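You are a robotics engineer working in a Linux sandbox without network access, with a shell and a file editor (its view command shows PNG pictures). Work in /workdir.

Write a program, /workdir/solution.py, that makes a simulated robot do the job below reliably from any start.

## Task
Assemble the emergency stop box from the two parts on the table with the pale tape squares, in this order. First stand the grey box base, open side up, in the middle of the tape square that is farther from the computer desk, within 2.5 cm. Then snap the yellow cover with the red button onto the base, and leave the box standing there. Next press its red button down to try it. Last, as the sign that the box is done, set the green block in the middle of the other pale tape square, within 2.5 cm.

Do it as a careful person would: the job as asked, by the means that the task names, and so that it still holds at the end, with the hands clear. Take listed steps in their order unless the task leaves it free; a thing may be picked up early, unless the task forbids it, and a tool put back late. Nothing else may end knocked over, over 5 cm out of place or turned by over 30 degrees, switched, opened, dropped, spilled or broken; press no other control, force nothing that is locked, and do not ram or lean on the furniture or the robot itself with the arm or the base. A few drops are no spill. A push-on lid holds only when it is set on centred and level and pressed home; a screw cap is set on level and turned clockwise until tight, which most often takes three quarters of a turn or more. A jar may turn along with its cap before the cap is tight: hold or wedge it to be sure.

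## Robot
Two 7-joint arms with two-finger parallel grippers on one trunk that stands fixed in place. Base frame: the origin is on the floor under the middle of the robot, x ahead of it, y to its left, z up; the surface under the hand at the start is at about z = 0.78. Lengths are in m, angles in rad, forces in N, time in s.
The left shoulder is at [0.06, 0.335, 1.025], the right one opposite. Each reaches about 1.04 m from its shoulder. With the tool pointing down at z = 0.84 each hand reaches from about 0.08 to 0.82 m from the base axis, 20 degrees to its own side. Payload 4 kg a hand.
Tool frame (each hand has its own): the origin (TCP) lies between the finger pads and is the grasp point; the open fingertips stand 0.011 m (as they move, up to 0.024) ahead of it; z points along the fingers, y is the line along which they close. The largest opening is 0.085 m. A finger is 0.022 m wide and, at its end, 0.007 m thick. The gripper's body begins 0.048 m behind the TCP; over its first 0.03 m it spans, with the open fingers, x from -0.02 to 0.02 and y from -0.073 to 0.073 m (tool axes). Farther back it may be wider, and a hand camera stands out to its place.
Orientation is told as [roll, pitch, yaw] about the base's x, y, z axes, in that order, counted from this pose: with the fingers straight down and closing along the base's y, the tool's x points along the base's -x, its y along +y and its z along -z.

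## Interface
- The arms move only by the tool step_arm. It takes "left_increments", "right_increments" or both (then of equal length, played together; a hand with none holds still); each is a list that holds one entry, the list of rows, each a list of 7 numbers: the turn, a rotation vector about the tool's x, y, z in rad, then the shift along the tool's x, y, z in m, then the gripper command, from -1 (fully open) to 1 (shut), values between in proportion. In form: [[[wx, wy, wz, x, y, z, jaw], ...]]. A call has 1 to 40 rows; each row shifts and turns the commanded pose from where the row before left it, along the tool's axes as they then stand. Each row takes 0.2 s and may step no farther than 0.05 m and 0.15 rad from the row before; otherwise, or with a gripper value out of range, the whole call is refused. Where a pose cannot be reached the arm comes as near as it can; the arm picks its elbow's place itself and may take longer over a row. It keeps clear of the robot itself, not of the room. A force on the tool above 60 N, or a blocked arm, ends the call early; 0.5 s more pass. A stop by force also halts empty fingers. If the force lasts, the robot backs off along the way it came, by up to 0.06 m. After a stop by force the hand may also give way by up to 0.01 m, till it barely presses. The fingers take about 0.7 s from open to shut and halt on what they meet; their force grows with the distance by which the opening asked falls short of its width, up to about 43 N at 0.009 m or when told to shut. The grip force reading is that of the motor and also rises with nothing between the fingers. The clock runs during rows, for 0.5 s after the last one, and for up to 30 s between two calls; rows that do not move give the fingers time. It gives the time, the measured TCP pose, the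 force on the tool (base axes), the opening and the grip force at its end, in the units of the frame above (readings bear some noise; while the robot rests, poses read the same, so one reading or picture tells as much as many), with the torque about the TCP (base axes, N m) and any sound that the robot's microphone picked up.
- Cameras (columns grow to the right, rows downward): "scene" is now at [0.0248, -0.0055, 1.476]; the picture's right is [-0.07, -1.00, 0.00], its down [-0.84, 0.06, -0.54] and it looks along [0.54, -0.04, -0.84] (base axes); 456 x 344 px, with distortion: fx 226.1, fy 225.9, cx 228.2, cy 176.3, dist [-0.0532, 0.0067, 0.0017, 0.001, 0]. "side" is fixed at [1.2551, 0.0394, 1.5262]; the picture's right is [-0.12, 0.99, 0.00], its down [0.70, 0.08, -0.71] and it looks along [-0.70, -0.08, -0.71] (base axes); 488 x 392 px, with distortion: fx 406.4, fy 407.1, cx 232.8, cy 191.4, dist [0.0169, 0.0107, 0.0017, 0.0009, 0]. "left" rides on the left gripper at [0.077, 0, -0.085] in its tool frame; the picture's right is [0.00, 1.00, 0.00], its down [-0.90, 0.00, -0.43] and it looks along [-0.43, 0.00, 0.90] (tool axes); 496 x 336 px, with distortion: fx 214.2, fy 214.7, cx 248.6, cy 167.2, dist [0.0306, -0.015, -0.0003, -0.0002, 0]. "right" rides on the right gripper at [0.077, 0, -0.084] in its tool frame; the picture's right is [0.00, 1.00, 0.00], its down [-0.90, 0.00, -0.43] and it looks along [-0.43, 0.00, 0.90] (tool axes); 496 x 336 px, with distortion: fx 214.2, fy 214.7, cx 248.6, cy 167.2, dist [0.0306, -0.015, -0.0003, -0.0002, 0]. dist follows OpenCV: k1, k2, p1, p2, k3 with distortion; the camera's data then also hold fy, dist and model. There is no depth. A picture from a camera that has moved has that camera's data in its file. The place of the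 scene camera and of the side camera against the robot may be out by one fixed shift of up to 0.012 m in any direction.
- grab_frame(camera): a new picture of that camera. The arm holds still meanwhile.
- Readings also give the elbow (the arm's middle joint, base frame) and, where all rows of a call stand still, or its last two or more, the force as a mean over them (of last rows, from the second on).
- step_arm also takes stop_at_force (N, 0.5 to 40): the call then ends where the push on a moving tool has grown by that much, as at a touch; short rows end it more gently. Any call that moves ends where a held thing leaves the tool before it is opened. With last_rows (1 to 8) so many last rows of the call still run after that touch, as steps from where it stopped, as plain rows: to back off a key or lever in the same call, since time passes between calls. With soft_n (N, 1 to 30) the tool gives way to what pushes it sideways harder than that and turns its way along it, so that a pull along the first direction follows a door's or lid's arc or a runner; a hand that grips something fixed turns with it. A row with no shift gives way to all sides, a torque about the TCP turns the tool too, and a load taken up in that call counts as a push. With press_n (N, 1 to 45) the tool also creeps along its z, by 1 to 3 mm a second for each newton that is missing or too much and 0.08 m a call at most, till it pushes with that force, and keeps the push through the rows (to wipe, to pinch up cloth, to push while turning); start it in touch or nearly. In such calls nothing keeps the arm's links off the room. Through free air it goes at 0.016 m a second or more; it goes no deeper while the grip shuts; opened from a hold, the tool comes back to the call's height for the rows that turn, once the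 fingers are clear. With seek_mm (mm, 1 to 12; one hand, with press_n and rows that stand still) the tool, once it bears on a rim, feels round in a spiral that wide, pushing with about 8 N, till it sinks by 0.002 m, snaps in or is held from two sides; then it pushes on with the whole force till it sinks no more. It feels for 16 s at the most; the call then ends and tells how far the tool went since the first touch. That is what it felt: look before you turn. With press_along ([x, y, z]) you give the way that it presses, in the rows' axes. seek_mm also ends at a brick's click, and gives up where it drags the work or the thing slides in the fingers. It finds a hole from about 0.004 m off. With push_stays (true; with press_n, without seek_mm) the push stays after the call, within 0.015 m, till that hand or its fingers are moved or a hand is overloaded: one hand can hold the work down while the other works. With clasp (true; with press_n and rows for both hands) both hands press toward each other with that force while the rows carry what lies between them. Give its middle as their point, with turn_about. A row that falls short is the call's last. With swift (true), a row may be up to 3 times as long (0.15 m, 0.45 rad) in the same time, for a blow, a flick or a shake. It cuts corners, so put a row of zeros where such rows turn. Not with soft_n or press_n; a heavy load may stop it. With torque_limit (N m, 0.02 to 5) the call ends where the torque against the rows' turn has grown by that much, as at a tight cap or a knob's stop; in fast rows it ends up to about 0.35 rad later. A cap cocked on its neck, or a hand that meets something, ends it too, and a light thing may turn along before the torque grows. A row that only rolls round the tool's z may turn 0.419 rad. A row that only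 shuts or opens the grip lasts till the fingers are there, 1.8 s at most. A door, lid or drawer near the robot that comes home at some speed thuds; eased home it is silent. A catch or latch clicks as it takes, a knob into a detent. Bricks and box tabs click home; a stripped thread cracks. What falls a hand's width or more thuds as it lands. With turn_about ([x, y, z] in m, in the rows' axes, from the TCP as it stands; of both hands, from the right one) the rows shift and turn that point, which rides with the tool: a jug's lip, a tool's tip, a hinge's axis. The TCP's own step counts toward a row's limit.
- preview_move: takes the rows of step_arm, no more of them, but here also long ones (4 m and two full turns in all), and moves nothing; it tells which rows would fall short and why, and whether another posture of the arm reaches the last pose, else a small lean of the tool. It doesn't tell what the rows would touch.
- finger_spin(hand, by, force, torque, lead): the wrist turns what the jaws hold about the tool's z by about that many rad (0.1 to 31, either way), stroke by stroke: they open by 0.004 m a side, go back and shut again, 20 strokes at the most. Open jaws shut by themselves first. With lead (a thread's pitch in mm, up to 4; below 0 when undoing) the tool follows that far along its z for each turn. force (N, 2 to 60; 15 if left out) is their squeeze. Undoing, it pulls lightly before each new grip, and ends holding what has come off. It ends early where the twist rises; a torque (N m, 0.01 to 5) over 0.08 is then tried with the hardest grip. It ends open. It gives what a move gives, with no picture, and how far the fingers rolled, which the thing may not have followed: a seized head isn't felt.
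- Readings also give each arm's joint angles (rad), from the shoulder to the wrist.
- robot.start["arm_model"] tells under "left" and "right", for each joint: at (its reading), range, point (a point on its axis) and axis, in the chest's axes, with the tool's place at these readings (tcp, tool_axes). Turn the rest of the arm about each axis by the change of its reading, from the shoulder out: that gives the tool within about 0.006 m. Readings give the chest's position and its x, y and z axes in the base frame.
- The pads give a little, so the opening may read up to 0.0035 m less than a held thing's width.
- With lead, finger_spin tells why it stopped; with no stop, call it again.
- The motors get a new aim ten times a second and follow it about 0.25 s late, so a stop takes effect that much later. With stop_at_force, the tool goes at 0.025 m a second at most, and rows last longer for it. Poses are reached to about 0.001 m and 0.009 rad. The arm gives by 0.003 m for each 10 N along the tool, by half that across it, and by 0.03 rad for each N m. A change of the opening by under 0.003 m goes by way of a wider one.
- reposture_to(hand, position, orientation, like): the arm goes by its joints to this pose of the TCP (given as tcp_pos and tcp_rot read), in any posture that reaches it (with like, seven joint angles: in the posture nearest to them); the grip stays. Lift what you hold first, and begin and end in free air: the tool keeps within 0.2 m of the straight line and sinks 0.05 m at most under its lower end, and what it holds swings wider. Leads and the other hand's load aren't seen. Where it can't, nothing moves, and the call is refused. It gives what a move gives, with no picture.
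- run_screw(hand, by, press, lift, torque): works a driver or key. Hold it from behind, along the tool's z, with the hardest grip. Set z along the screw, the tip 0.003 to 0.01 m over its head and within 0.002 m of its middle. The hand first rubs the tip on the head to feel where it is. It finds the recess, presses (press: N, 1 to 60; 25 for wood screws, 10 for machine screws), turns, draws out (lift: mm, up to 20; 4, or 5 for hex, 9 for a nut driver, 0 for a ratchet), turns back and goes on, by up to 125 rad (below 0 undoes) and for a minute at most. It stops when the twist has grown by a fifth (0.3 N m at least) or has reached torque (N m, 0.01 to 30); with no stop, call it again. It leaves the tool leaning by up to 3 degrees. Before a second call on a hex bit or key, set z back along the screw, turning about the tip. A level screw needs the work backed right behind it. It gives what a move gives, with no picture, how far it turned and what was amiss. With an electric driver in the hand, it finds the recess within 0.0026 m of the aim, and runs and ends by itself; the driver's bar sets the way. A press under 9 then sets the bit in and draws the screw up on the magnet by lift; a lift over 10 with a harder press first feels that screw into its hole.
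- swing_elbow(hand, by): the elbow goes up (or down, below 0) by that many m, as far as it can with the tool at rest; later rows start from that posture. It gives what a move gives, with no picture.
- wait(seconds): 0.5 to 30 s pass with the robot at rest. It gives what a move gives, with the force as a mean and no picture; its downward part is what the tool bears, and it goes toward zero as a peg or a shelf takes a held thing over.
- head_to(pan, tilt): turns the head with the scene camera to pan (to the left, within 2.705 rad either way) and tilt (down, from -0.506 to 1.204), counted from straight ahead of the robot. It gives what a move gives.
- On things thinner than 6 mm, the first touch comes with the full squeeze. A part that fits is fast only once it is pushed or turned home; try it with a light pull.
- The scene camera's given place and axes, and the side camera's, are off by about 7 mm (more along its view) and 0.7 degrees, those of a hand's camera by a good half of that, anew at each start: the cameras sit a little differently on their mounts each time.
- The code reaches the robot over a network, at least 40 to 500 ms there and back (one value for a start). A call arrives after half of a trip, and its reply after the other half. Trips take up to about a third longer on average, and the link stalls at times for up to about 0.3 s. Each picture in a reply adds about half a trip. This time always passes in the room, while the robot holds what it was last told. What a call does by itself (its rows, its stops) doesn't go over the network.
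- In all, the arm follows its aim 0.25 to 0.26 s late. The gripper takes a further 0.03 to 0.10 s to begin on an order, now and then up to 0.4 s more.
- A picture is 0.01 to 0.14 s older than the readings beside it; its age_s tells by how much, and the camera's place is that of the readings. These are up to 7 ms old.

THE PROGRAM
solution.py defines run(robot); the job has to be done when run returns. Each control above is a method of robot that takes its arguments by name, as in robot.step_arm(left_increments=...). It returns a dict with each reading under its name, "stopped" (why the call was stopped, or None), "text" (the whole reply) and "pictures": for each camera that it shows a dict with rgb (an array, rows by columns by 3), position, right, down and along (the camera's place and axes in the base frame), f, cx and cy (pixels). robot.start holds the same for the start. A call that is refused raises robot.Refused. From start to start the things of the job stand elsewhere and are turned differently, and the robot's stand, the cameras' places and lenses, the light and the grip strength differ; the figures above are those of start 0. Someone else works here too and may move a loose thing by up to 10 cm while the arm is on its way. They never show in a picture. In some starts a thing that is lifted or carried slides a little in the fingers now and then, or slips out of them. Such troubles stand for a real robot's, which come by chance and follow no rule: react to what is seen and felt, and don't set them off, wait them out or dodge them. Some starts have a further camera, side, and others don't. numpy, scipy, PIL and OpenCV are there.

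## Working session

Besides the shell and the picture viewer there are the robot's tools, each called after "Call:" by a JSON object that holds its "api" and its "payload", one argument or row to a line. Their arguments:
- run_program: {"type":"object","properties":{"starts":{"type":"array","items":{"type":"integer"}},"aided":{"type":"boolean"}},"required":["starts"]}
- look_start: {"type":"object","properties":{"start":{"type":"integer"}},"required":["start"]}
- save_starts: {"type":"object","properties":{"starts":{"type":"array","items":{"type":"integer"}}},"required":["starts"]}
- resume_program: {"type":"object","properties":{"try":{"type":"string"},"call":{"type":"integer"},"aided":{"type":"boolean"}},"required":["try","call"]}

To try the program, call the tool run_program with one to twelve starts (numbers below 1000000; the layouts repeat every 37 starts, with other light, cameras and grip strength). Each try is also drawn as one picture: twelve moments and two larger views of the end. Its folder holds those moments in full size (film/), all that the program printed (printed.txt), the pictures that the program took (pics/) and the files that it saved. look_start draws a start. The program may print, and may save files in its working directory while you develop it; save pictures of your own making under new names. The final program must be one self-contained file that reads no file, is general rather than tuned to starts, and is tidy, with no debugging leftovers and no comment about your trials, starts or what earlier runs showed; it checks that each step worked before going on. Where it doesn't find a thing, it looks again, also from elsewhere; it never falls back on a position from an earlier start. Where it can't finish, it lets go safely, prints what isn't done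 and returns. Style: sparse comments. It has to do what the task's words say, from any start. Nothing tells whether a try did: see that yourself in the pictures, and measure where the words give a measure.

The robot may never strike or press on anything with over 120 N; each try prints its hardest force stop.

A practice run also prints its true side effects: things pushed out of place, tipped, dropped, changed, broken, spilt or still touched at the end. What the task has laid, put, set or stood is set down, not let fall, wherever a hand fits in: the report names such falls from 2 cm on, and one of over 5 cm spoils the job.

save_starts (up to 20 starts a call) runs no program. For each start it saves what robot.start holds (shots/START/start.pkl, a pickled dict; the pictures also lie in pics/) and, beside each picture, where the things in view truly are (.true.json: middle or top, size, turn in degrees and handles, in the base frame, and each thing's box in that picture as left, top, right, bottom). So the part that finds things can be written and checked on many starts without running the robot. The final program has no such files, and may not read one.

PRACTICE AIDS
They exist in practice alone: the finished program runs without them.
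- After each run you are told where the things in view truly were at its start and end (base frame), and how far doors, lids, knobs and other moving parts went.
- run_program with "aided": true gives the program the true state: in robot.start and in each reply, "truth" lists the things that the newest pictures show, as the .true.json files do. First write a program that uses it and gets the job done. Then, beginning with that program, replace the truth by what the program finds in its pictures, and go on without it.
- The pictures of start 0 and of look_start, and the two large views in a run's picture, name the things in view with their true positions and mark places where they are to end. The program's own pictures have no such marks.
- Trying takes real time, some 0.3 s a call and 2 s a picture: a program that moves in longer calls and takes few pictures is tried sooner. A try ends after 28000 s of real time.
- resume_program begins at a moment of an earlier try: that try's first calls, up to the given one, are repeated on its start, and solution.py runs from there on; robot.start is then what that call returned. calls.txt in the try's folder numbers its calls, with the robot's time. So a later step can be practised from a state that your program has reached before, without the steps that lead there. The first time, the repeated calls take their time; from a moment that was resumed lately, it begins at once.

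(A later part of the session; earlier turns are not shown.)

```bash
cd /workdir; ls; ls src dev; wc -l src/*; cat src/b_job.py
```

```text
__pycache__
dev
pics
runs
shots
solution.py
src
start0
dev:
build.sh
col.py
geo.npy
geo.py
layouts.json
lib0.py
log.py
m1.png
m2.png
m3.png
mont.py
prog.py
rs.py
summ.py
t1.py
t2.py
tp.py
tv.py

src:
a_vision.py
b_job.py
  472 src/a_vision.py
  686 src/b_job.py
 1158 total
# Moving. A stance is the tool's x, y, z, the way that its camera side faces, and its lean that way.

class Mishap(Exception):
    """Something went wrong that another try may mend."""


def tool_poses(stances):
    x, y, z, facing, lean = np.atleast_2d(stances).T
    cf, sf, cl, sl, zero = np.cos(facing), np.sin(facing), np.cos(lean), np.sin(lean), 0 * x
    return np.moveaxis([[cl * cf, sf, sl * cf, x], [cl * sf, -cf, sl * sf, y],
                        [sl, zero, -cl, z], [zero, zero, zero, zero + 1]], 2, 0)


def stance_of(tool):
    facing = np.arctan2(tool[..., 0, 1], -tool[..., 1, 1])
    lean = np.arctan2(tool[..., 0, 2] * np.cos(facing) + tool[..., 1, 2] * np.sin(facing), -tool[..., 2, 2])
    return np.stack([tool[..., 0, 3], tool[..., 1, 3], tool[..., 2, 3], facing, lean], -1)


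def raised(stance, by):
    return stance + np.array([0, 0, by, 0, 0])


def hovering(stance):
    """Above and a little behind a stance, clear of the low things and with a good view of its place."""
    x, y, z, facing, lean = np.moveaxis(stance, -1, 0)
    return np.stack([x - 0.05 * np.cos(facing), y - 0.05 * np.sin(facing),
                     np.maximum(z + 0.03, TABLE + 0.135), facing, lean], -1)


def between(start, end, step, turn=0.11):
    change = np.subtract(end, start)
    count = max(np.linalg.norm(change[:3]) / step, np.linalg.norm(change[3:]) / turn, 1)
    return np.linspace(start, end, int(np.ceil(count)) + 1)


def swept(spheres, stances):
    poses = tool_poses(stances)
    centres = np.einsum("nij,mj->nmi", poses[:, :3, :3], spheres[:, :3]) + poses[:, None, :3, 3]
    return np.c_[centres.reshape(-1, 3), np.tile(spheres[:, 3], len(poses))]


def footprint(shape, pose):
    a, b, _ = shape.solids[0]
    points = np.array([(x, y, 0.004) for x in np.linspace(-a, a, 4) for y in np.linspace(-b, b, 5)])
    return np.c_[apply(pose, points), np.full(len(points), 0.004)]


@dataclass
class Grip:
    shape: Shape
    hold: np.ndarray  # the thing's pose in the tool's frame
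    widths: tuple
    opening: float
    cost: float

    def stance(self, pose):
        return stance_of(pose @ np.linalg.inv(self.hold))


def grips(shape, sides_only=False):
    def grip(turn, lean, back, height, widths, opening, cost, side=0.0):
        spot = height * UP - back * heading(turn) + side * heading(turn + np.pi / 2)
        return Grip(shape, np.linalg.inv(tool_poses([*spot, turn, lean])[0]), widths, opening, cost)

    lengthwise, crosswise = (np.pi / 2, -np.pi / 2), (0, np.pi)
    if shape is BLOCK:
        return [grip(turn + skew, lean, 0.005 * lean, 0.029, (0.03, 0.052), 0.07, 6 * abs(skew) + 2 * abs(lean - 0.5))
                for turn in lengthwise + crosswise for skew in (0, -0.2, 0.2, -0.4, 0.4)
                for lean in (0.1, 0.3, 0.5, 0.7, 0.85, 1.0, 1.15)]
    if shape is BASE:
        by_sides = [grip(turn, lean, back, 0.023, (0.071, 0.081), WIDE_OPEN, 3 * abs(lean - 0.5) + 60 * (back - 0.01))
                    for turn in lengthwise for back in (0.01, 0.02, 0.03) for lean in (0.35, 0.5, 0.6, 0.7, 0.8, 0.95)
                    if lean < 0.75 or back > 0.015]
        by_arch = [grip(turn, lean, 0.024 * np.sin(lean) - 0.004, 0.05, (-0.001, 0.012), 0.03, 5 + abs(lean - 0.5), side)
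                   for turn in crosswise for side in (-0.047, 0.047) for lean in (0.3, 0.5, 0.7, 0.9)]
        return by_sides + by_arch
    foot = RIM if shape is BOX else 0.0
    by_sides = [grip(turn, lean, 0.019, foot + 0.035, (0.071, 0.081), WIDE_OPEN, 8 * (lean - 0.5))
                for turn in lengthwise for lean in (0.5, 0.6, 0.7)]
    by_button = [grip(turn, lean, 0.0, foot + 0.076, (0.028, 0.045), 0.07, 8 + abs(lean - 0.5))
                 for turn in np.arange(8) * np.pi / 4 for lean in (0.5, 0.7, 0.9)]
    return by_sides if sides_only else by_sides + by_button


class Link:
    """The robot's controls, its newest readings and the sounds that it has heard."""

    def __init__(self, robot):
        self.robot, self.reading, self.sounds = robot, robot.start, ""

    def call(self, control, **arguments):
        self.reading = getattr(self.robot, control)(**arguments)
        self.sounds += f" {self.reading.get('heard') or ''}"
        return self.reading

    def picture(self, camera):
        self.call("wait", seconds=0.5)
        return self.robot.grab_frame(camera=camera)["pictures"][camera]


class Hand:
    UPPER_ARM, FOREARM, WRIST = 0.421, 0.314, 0.31

    def __init__(self, link, name):
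        self.link, self.name = link, name
        self.side = 1 if name == "left" else -1
        self.shoulder = np.array([0.06, 0.335 * self.side, 1.025])
        self.parking = np.array([0.48, 0.46 * self.side, 1.08, 0, 0])
        picture = link.reading["pictures"][name]
        camera = frame(picture["position"], np.c_[picture["right"], picture["down"], picture["along"]])
        self.mount = np.linalg.inv(self.tool) @ camera
        self.calibrated, self.jaw, self.grip, self.rest_angles = False, -1.0, None, None

    def read(self, what):
        return self.link.reading[f"{self.name}_{what}"]

    @property
    def tool(self):
        return frame(self.read("tcp_pos"), Rotation.from_euler("xyz", self.read("tcp_rot")).as_matrix() @ FINGERS_DOWN)

    @property
    def stance(self):
        stance = stance_of(self.tool)
        stance[3] = wrap(stance[3] + 0.5 * self.side) - 0.5 * self.side  # the wrists start wound to opposite sides
        return stance

    @property
    def opening(self):
        return self.read("width")

    @property
    def load_pose(self):
        return self.tool @ self.grip.hold

    def spheres(self):
        spheres = hand_spheres(self.opening)
        return np.vstack([spheres, footprint(self.grip.shape, self.grip.hold)]) if self.grip else spheres

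    def strain(self, stances, limit=0.724):
        """How awkward each stance is for the arm; infinite where it is out of reach."""
        poses = tool_poses(stances)
        wrist = poses[:, :3, 3] - self.WRIST * poses[:, :3, 2] - self.shoulder
        reach, bearing = np.linalg.norm(wrist, axis=1), np.arctan2(wrist[:, 1], wrist[:, 0])
        rise = np.arcsin(wrist[:, 2] / reach) + np.arccos(np.minimum(
            (self.UPPER_ARM ** 2 + reach ** 2 - self.FOREARM ** 2) / (2 * self.UPPER_ARM * reach), 1))
        elbow = self.UPPER_ARM * np.c_[np.cos(rise) * np.cos(bearing), np.cos(rise) * np.sin(bearing), np.sin(rise)]
        bend = np.arccos(np.clip(((wrist - elbow) * poses[:, :3, 2]).sum(1) / self.FOREARM, -1, 1))
        turn = abs(np.atleast_2d(stances)[:, 3] - bearing)
        excess = [(reach - 0.67) / 0.03, (turn - 1.0) / 0.8, (0.4 - bend) / 0.22, (rise - 1.15) / 0.2]
        beyond = (reach > limit) | (turn > 2.2) | (bend > 1.9) | (rise > 1.5)
        return np.where(beyond, np.inf, (np.maximum(excess, 0) ** 2).sum(0))

    def play(self, rows, touch=None):
        options = {"stop_at_force": touch} if touch else {}
        stopped = self.link.call("step_arm", **{f"{self.name}_increments": [rows]}, **options)["stopped"]
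        if stopped and not (touch and "as much as was asked" in stopped):
            raise Mishap(stopped)
        return bool(stopped)

    def move(self, stance, step=0.04, touch=None):
        """Go in a straight line. With touch (N), tell whether a push of that size ended the move."""
        for _ in range(5):
            way = between(self.stance, stance, step)
            poses = tool_poses(way[:41])
            roll = Rotation.from_matrix(poses[0, :3, :3].T @ self.tool[:3, :3]).as_rotvec()
            fading = np.maximum(1 - np.arange(len(poses)) * 0.03 / max(np.linalg.norm(roll), 0.03), 0)
            poses[:, :3, :3] = poses[:, :3, :3] @ Rotation.from_rotvec(np.outer(fading, roll)).as_matrix()
            steps = np.linalg.inv(poses[:-1]) @ poses[1:]
            rows = np.c_[Rotation.from_matrix(steps[:, :3, :3]).as_rotvec(), steps[:, :3, 3], np.full(len(steps), self.jaw)]
            if self.play(rows.tolist(), touch):
                return True
            if len(way) <= 41:
                break
        return False

    def is_at(self, stance, distance, angle):
        offset = np.linalg.inv(tool_poses(stance)[0]) @ self.tool
        return np.linalg.norm(offset[:3, 3]) < distance and Rotation.from_matrix(offset[:3, :3]).magnitude() < angle

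    def settle(self, stance):
        for _ in range(3):
            if self.is_at(stance, 0.0012, 0.01):
                return
            self.move(stance, 0.015)
        if not self.is_at(stance, 0.003, 0.02):
            raise Mishap(f"the {self.name} hand falls short of its place")

    def set_jaw(self, opening):
        jaw = 1 - 2 * opening / WIDE_OPEN
        if jaw != self.jaw:
            self.jaw = jaw
            self.play([[0, 0, 0, 0, 0, 0, jaw]])

    def ease_off(self):
        for _ in range(5):
            push = self.link.call("wait", seconds=0.5)[f"{self.name}_wrist_force"][2]
            if push < 2:
                return
            self.move(raised(self.stance, min(push / 2000, 0.008)))

    def look(self):
        return View(self.link.picture(self.name), self)


class Table:
    """What is known to stand on the table, and ways to move among it."""

    def __init__(self, hands):
        self.hands, self.things, self.squares = hands, {}, []
        self.clutter = np.ones(table_grid(0.01).shape[:2])

    def gap(self, spheres, without=()):
        centres, gaps = spheres[:, :3], []
        for shape, pose in self.things.items():
            if shape not in without:
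                local = abs(apply(np.linalg.inv(pose), centres))
                gaps += [np.linalg.norm(np.maximum(local - solid, 0), axis=1) for solid in shape.solids]
        cells = (centres[:, :2] - (AREA[0], AREA[2])).T / 0.01
        gaps.append(np.hypot(ndimage.map_coordinates(self.clutter, cells, order=1, mode="nearest"),
                             np.maximum(centres[:, 2] - TABLE - 0.1, 0)))
        return float((np.min(gaps, axis=0) - spheres[:, 3]).min())

    def route(self, hand, end):
        """The lowest and shortest free way to a stance, as its corners."""
        start, spheres = hand.stance, hand.spheres()
        needed = min(0.015, self.gap(swept(spheres, [start, end])) - 0.002)
        floor = max(start[2], end[2]) if hand.grip else min(start[2], end[2])
        detours = [np.zeros(3)] + [reach * heading(angle) for reach in (0.07, 0.14, 0.22) for angle in np.arange(8) * np.pi / 4]
        ways = []
        for lift in (0, 0.026, 0.045, 0.09, 0.15, 0.22):
            first, last = (raised(stance, max(floor + lift - stance[2], 0)) for stance in (start, end))
            for detour in detours:
                corners = [start, first, *([(first + last) / 2 + np.r_[detour, 0, 0]] if detour.any() else []), last, end]
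                length = np.linalg.norm(np.diff(corners, axis=0)[:, :3], axis=1).sum()
                ways.append((length + 0.2 * np.linalg.norm(detour) + (5 * lift if hand.grip else 0), corners))
        for _, corners in sorted(ways, key=lambda way: way[0]):
            legs = [(a, b) for a, b in zip(corners, corners[1:]) if abs(b - a).max() > 1e-4]
            stances = np.vstack([end] + [between(a, b, 0.012, 0.08) for a, b in legs])
            reachable = np.isfinite(hand.strain(stances, 0.731)) | ~np.isfinite(hand.strain(start, 0.731))
            if reachable.all() and self.gap(swept(spheres, stances)) >= needed:
                return [b for _, b in legs]
        raise Mishap(f"no free way for the {hand.name} hand")

    def effort(self, hand, grip, pose, without=()):
        """How hard it is to take or leave a thing there; infinite where it can't be done."""
        stance = grip.stance(pose)
        strain = hand.strain([stance, hovering(stance)]).max()
        if not np.isfinite(strain):
            return np.inf
        gap = self.gap(swept(hand_spheres(grip.opening), between(hovering(stance), stance, 0.015)), (grip.shape, *without))
        return strain + (max(0.02 - gap, 0) / 0.01) ** 2 if gap > 0.001 else np.inf

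    def best_goal(self, hand, grip, goals, without=()):
        """Of the goals, given as (pose, cost), the easiest one and its whole cost."""
        if not goals:
            return None, np.inf
        stances = grip.stance(np.array([pose for pose, _ in goals]))
        least = np.maximum(hand.strain(stances), hand.strain(hovering(stances))) + [cost for _, cost in goals]
        best, total = None, np.inf
        for number in np.argsort(least):
            pose, cost = goals[number]
            if least[number] >= total:
                break
            cost += self.effort(hand, grip, pose, without)
            if cost < total and self.gap(footprint(grip.shape, pose), (grip.shape, *without)) > 0.003:
                best, total = pose, cost
        return best, total

    def plan(self, shape, goals, onto=()):
        """The hand, grip and goal with which a thing is moved most easily, or None."""
        options = [(grip.cost + self.effort(hand, grip, self.things[shape]), hand, grip)
                   for hand in self.hands for grip in grips(shape, bool(onto))]
        best, total = None, np.inf
        for cost, hand, grip in sorted(options, key=lambda option: option[0]):
            if cost >= total:
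                break
            goal, rest = self.best_goal(hand, grip, goals, onto)
            if cost + rest < total:
                best, total = (hand, grip, goal), cost + rest
        return best

    def seating_cost(self, base):
        """How hard it is to set the cover on a base that stands there."""
        return min(grip.cost + self.effort(hand, grip, base @ frame(RIM * UP), (BASE,))
                   for hand in self.hands for grip in grips(COVER, True))

    def free_places(self, shape, near):
        """Goals away from the squares and from other things, where either hand can take a thing again."""
        goals = []
        for x, y in itertools.product(np.arange(0.52, 0.73, 0.04), np.arange(-0.2, 0.21, 0.04)):
            gap = self.gap(np.array([[x, y, TABLE, np.hypot(*shape.solids[0][:2])]]), (shape,))
            if gap > 0.02 and all(apart((x, y), square) > 0.11 for square in self.squares):
                cost = 8 * apart((x, y), (0.6, 0)) + 3 * apart((x, y), near) + 40 * max(0.07 - gap, 0)
                goals += [(on_table(x, y, yaw), cost + 3 * np.cos(yaw) ** 2) for yaw in np.arange(16) * np.pi / 8]
        return goals


class Job:
    SURVEYS = ([(0.58, 0.2, 1.08, 0, 0.42), (0.68, 0.17, 1.08, 0, 0.75)],
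               [(0.5, 0.1, 1.08, -0.5, 0.3), (0.72, 0.34, 1.08, -0.6, 0.6)])

    def __init__(self, robot):
        self.link = Link(robot)
        self.hands = [Hand(self.link, "left"), Hand(self.link, "right")]
< truncated lines 341-401 >
...f.hands:
                self.park(hand)
        raise Mishap("the computer desk is not in sight")

    def survey(self):
        views = [] if self.table.squares else self.views
        for spots in self.SURVEYS:
            for hand in self.hands:
                for spot in spots:
                    self.go(hand, np.multiply(spot, (1, hand.side, 1, hand.side, 1)))
                    views.append(hand.look())
                self.park(hand)
            found = {shape: find(views, shape) for shape in (*self.parts, BLOCK, TOWER)}
            self.things.update({shape: pose for shape, pose in found.items() if pose is not None})
            squares = self.table.squares or find_squares(views)
            missing = [shape.name for shape in (*self.parts, BLOCK) if found[shape] is None]
            if len(squares) == 2 and not missing:
                break
        self.table.clutter = find_clutter(views, [item for item in self.things.items() if found[item[0]] is not None])
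        if len(squares) < 2 or any(found[shape] is None for shape in self.parts):
            raise Mishap("not found: " + ", ".join(missing + ["tape squares"] * (len(squares) < 2)))
        self.table.squares = sorted(squares, key=lambda square: -apart(square, self.desk))
        self.lost = False

    def measure(self, view, shape):
        """Find a thing anew near where it was; gives its pose and the sighting of its screw holes."""
        before = self.things[shape]
        pose = find([view], shape, before[:3, 3], 0.14)
        if pose is None:
            self.lost = True
            raise Mishap(f"the {shape.name} is not where it was")
        pose = on_table(*pose[:2, 3], yaw_of(before) + wrap(yaw_of(pose) - yaw_of(before), shape.period))
        fine, sighting = fit_standing(view, shape, pose) if shape.marks is not None else (None, None)
        self.things[shape] = pose if fine is None else fine
        self.notice_moves(view)
        return self.things[shape], sighting

    def notice_moves(self, view):
        for shape, pose in self.things.items():
            if view.overlap(shape, pose)[2] > 0.8 and match([view], shape, pose) < 0.35:
                moved = find([view], shape, pose[:3, 3], 0.14)
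                self.things[shape] = pose if moved is None else moved

    def calibrate(self, hand):
        """Find where the camera truly sits, from three looks at one of the parts."""
        choices = []
        for shape in self.parts:
            point = apply(self.things[shape], shape.marks.mean(0))
            near, far = self.viewpoints(hand, point, 0.22), self.viewpoints(hand, point, 0.29)
            if near and far:
                first, last = (min(near, key=lambda stance: round(abs(stance[3] - far[0][3] - turn), 2)) for turn in (-0.6, 0.6))
                choices.append((last[3] - first[3] - apart(point, hand.shoulder), shape, [first, far[0], last]))
        _, shape, stances = max(choices, key=lambda choice: choice[0], default=(0, None, []))
        sightings = []
        for stance in stances:
            self.reach(hand, stance)
            sightings.append(self.measure(hand.look(), shape)[1])
        sightings = [sighting for sighting in sightings if sighting]
        if len(sightings) > 1:
            mount, error = fit_mount(hand.mount, self.things[shape], sightings)
            if error < 0.5 and np.linalg.norm((mount - hand.mount)[:3, 3]) < 0.018:
                hand.mount, hand.calibrated = mount, True
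                self.measure(sightings[-1][0], shape)

    def refine_squares(self, views):
        for square in find_squares(views):
            self.table.squares = [square if apart(square, known) < 0.045 else known for known in self.table.squares]

    # Handling things

    def pick(self, shape, goals, onto=()):
        """Take hold of a thing and lift it a little; gives the hand and the goal, or None if no hand can do it."""
        for _ in range(4):
            plan = self.table.plan(shape, goals, onto)
            if plan is None:
                return None
            hand, grip, goal = plan
            planned = self.things[shape]
            self.reach(hand, hovering(grip.stance(planned)), grip.opening)
            pose, _ = self.measure(hand.look(), shape)
            if (apart(pose[:3, 3], planned[:3, 3]) < 0.015 and abs(wrap(yaw_of(pose) - yaw_of(planned))) < 0.12
                    and np.isfinite(self.table.effort(hand, grip, pose))):
                break
        else:
            raise Mishap(f"the {shape.name} does not keep its place")
        stance = grip.stance(pose)
        hand.settle(hovering(stance))
        if hand.move(stance, 0.005, touch=3):
            raise Mishap(f"the fingers met something on their way to the {shape.name}")
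        hand.settle(stance)
        if match([hand.look()], shape, pose) < 0.55:
            raise Mishap(f"the {shape.name} is not between the fingers")
        hand.set_jaw(0)
        if not grip.widths[0] < hand.opening < grip.widths[1]:
            raise Mishap(f"the fingers did not close on the {shape.name}")
        hand.grip = grip
        del self.things[shape]
        hand.move(raised(hand.stance, CARRY), 0.005)
        return hand, goal

    def inspect(self, hand):
        """See how the load now sits in the fingers."""
        grip, view = hand.grip, hand.look()
        hold = fit_held(view, grip.shape, grip.hold)
        if hold is None or not grip.widths[0] < hand.opening < grip.widths[1]:
            raise Mishap(f"the {grip.shape.name} is not held as it should be")
        grip.hold = hold
        return view

    def release(self, hand, shape):
        pose, opening = hand.load_pose, hand.grip.opening
        self.things[shape] = on_table(*pose[:2, 3], yaw_of(pose))
        hand.grip = None
        hand.set_jaw(opening)
        hand.move(hovering(hand.stance), 0.02)

    def lower(self, hand):
        """Down until the load stands; gives the height of its foot there."""
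        height = hand.load_pose[2, 3] - TABLE
        hand.move(raised(hand.stance, -height - 0.012), 0.0025, touch=2.5)
        hand.ease_off()
        return hand.load_pose[2, 3] - TABLE

    def place(self, hand, goal):
        grip = hand.grip
        self.go(hand, raised(grip.stance(goal), CARRY))
        self.notice_moves(self.inspect(hand))
        if self.table.gap(footprint(grip.shape, goal)) < 0:
            raise Mishap(f"something has come into the way of the {grip.shape.name}")
        hand.settle(raised(grip.stance(goal), CARRY))
        self.lower(hand)
        self.release(hand, grip.shape)
        self.measure(hand.look(), grip.shape)

    def shift(self, shape, goals):
        taken = self.pick(shape, goals)
        if taken:
            self.place(*taken)
        return bool(taken)

    def make_way(self, shape, target):
        """No hand can take the thing to the target: move what hinders, or the thing to a handier place."""
        here = self.things[shape][:3, 3]
        loose = [other for other in (BLOCK, COVER, BASE) if other in self.things and other is not shape
                 and not (other is BASE and self.stands_in(BASE, 0))]
        at_target = [other for other in loose if apart(self.things[other][:3, 3], target) < 0.13]
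        at_hand = [other for other in loose if apart(self.things[other][:3, 3], here) < 0.16]
        for thing in at_target + [shape] + at_hand:
            if self.shift(thing, self.table.free_places(thing, self.things[thing][:3, 3])):
                return
        self.lost = True
        raise Mishap(f"no hand can move the {shape.name}")

    def recover(self):
        """Set down what is held, and take the hands out of the way of things."""
        for hand in self.hands:
            grip = hand.grip
            if grip and fit_held(hand.look(), grip.shape, grip.hold) is not None and hand.opening > grip.widths[0]:
                here = hand.load_pose
                level = on_table(*here[:2, 3], yaw_of(here))
                if self.table.gap(footprint(grip.shape, level)) < 0.003:
                    goal, _ = self.table.best_goal(hand, grip, self.table.free_places(grip.shape, here[:3, 3]))
                    if goal is not None:
                        self.go(hand, raised(grip.stance(goal), CARRY))
                self.lower(hand)
            if grip:
                self.release(hand, grip.shape)
            elif hand.stance[2] < TABLE + 0.13:
                if hand.jaw == 1:
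                    hand.set_jaw(0.07 if hand.opening < 0.06 else WIDE_OPEN)
                hand.move(hovering(hand.stance), 0.02)

    # The steps. Each gives True once it is seen to be done, and is called again otherwise.

    def stands_in(self, shape, number, within=0.015):
        return apart(self.things[shape][:3, 3], self.table.squares[number]) < within

    def prepare(self):
        for hand in self.hands:
            for _ in range(3):
                if not hand.calibrated:
                    self.calibrate(hand)
        self.refine_squares(self.views)
        return True

    def stand_base(self):
        if self.stands_in(BASE, 0) and np.isfinite(self.table.seating_cost(self.things[BASE])):
            return True
        x, y, _ = self.table.squares[0]
        poses = [on_table(x, y, yaw) for yaw in np.arange(48) * np.pi / 24]
        if not self.shift(BASE, [(pose, 1.5 * self.table.seating_cost(pose)) for pose in poses]):
            self.make_way(BASE, (x, y))
        return False

    def snap_cover(self):
        if BOX in self.things:
            return True
        if not self.stand_base():
            return False
        seats = [(self.things[BASE] @ twist([0, 0, RIM, 0, 0, turn]), 0) for turn in (0, np.pi)]
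        taken = self.pick(COVER, seats, (BASE,))
        if not taken:
            self.make_way(COVER, self.table.squares[0])
            return False
        hand, seat = taken
        first_hold = hand.grip.hold
        for offset in (0, 0.0025, -0.0025):
            seat = self.sight_base(hand, seat, first_hold)
            if self.push_home(hand, seat @ frame((0, offset, 0))):
                self.parts = [BOX]
                del self.things[BASE]
                self.release(hand, BOX)
                self.measure(hand.look(), BOX)
                return True
        raise Mishap("the cover does not snap in")

    def sight_base(self, hand, seat, first_hold):
        """With the cover in hand beside the base, find exactly where it has to go."""
        behind = frame(-0.04 * heading(hand.grip.stance(seat)[3])) @ seat
        sides = [behind @ frame((side, 0, height - RIM)) for side in (-0.115, 0.115) for height in (CARRY, 0.045)]
        beside, _ = self.table.best_goal(hand, hand.grip, [
            (pose, 5 * apart(pose[:3, 3], hand.stance) + 50 * (pose[2, 3] - TABLE)) for pose in sides])
        if beside is None:
            raise Mishap("no room beside the base")
        self.go(hand, hand.grip.stance(beside))
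        view = self.inspect(hand)
        if np.linalg.norm((hand.grip.hold - first_hold)[:3, 3]) > 0.009:
            raise Mishap("the cover has slid in the fingers")
        base, _ = self.measure(view, BASE)
        if not self.stands_in(BASE, 0, 0.019):
            raise Mishap("the base has left its square")
        return on_table(*base[:2, 3], yaw_of(seat) + wrap(yaw_of(base) - yaw_of(seat), np.pi)) @ frame(RIM * UP)

    def push_home(self, hand, seat):
        hand.move(raised(hand.stance, TABLE + 0.046 - hand.load_pose[2, 3]), 0.012)
        hand.move(raised(hand.grip.stance(seat), OVER_SEAT), 0.015)
        self.inspect(hand)
        stance = hand.grip.stance(seat)
        hand.settle(raised(stance, OVER_SEAT))
        self.link.sounds = ""
        hand.move(raised(stance, 0.005), 0.003, touch=6)
        if hand.stance[2] < stance[2] + 0.009:
            for force in (12, 20):
                if "snap" not in self.link.sounds:
                    hand.move(raised(hand.stance, -0.022), 0.0015, touch=force)
        hand.ease_off()
        if "snap" in self.link.sounds:
            return True
        hand.move(raised(stance, OVER_SEAT), 0.004)
        return False

    def try_button(self):
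        view = self.look_at(self.things[BOX][:3, 3] + 0.06 * UP)
        hand, (box, _) = view.hand, self.measure(view, BOX)
        stances = np.array([(0, 0, 0, hand.stance[3], lean) for lean in (0.3, 0.4, 0.5, 0.6, 0.7, 0.8)])
        stances[:, :3] = box[:3, 3] + BUTTON_TOP * UP - tool_poses(stances)[:, :3, :3] @ (-0.006, 0, 0.024)
        stance = stances[np.argmin(hand.strain(stances) + stances[:, 4])]
        self.go(hand, raised(stance, 0.04))
        hand.set_jaw(0)
        hand.settle(raised(stance, 0.025))
        self.link.sounds = ""
        for force in (12, 20):
            if "click" not in self.link.sounds:
                hand.move(raised(stance, -0.02), 0.0015, touch=force)
        hand.move(raised(stance, 0.04), 0.01)
        if "click" not in self.link.sounds:
            raise Mishap("the button did not click")
        return True

    def keep_box(self):
        self.measure(self.look_at(self.things[BOX][:3, 3] + 0.06 * UP), BOX)
        return self.stands_in(BOX, 0, 0.02) or self.bring(BOX, self.table.squares[0])

    def set_block(self):
        if BLOCK not in self.things:
            self.lost = True
            raise Mishap("the green block is not in sight")
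        view = self.look_at(np.r_[self.table.squares[1][:2], TABLE + 0.06])
        self.notice_moves(view)
        self.refine_squares([view])
        self.bring(BLOCK, self.table.squares[1])
        return self.stands_in(BLOCK, 1)

    def bring(self, shape, square):
        if not self.shift(shape, [(on_table(*square[:2], yaw), 0) for yaw in np.arange(24) * np.pi / 12]):
            self.make_way(shape, square)
        return False

    def persist(self, step):
        for _ in range(10):
            try:
                self.recover()
                if self.desk is None:
                    self.desk = self.find_desk()
                if self.lost:
                    self.survey()
                if step():
                    return True
            except (Mishap, self.link.robot.Refused) as mishap:
                print(f"Trying again: {mishap}")
        return False

    def withdraw(self):
        self.recover()
        for hand in self.hands:
            self.go(hand, hand.parking)
        return True


def run(robot):
    job = Job(robot)
    steps = [("find the parts and the tape squares", job.prepare),
             ("stand the base in its square", job.stand_base),
             ("snap the cover onto the base", job.snap_cover),
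             ("press the red button", job.try_button),
             ("leave the box in its square", job.keep_box),
             ("set the green block in its square", job.set_block)]
    while steps and job.persist(steps[0][1]):
        steps.pop(0)
    job.withdraw()
    print("Not done: " + "; ".join(name for name, _ in steps) if steps else "The job is done.")
```

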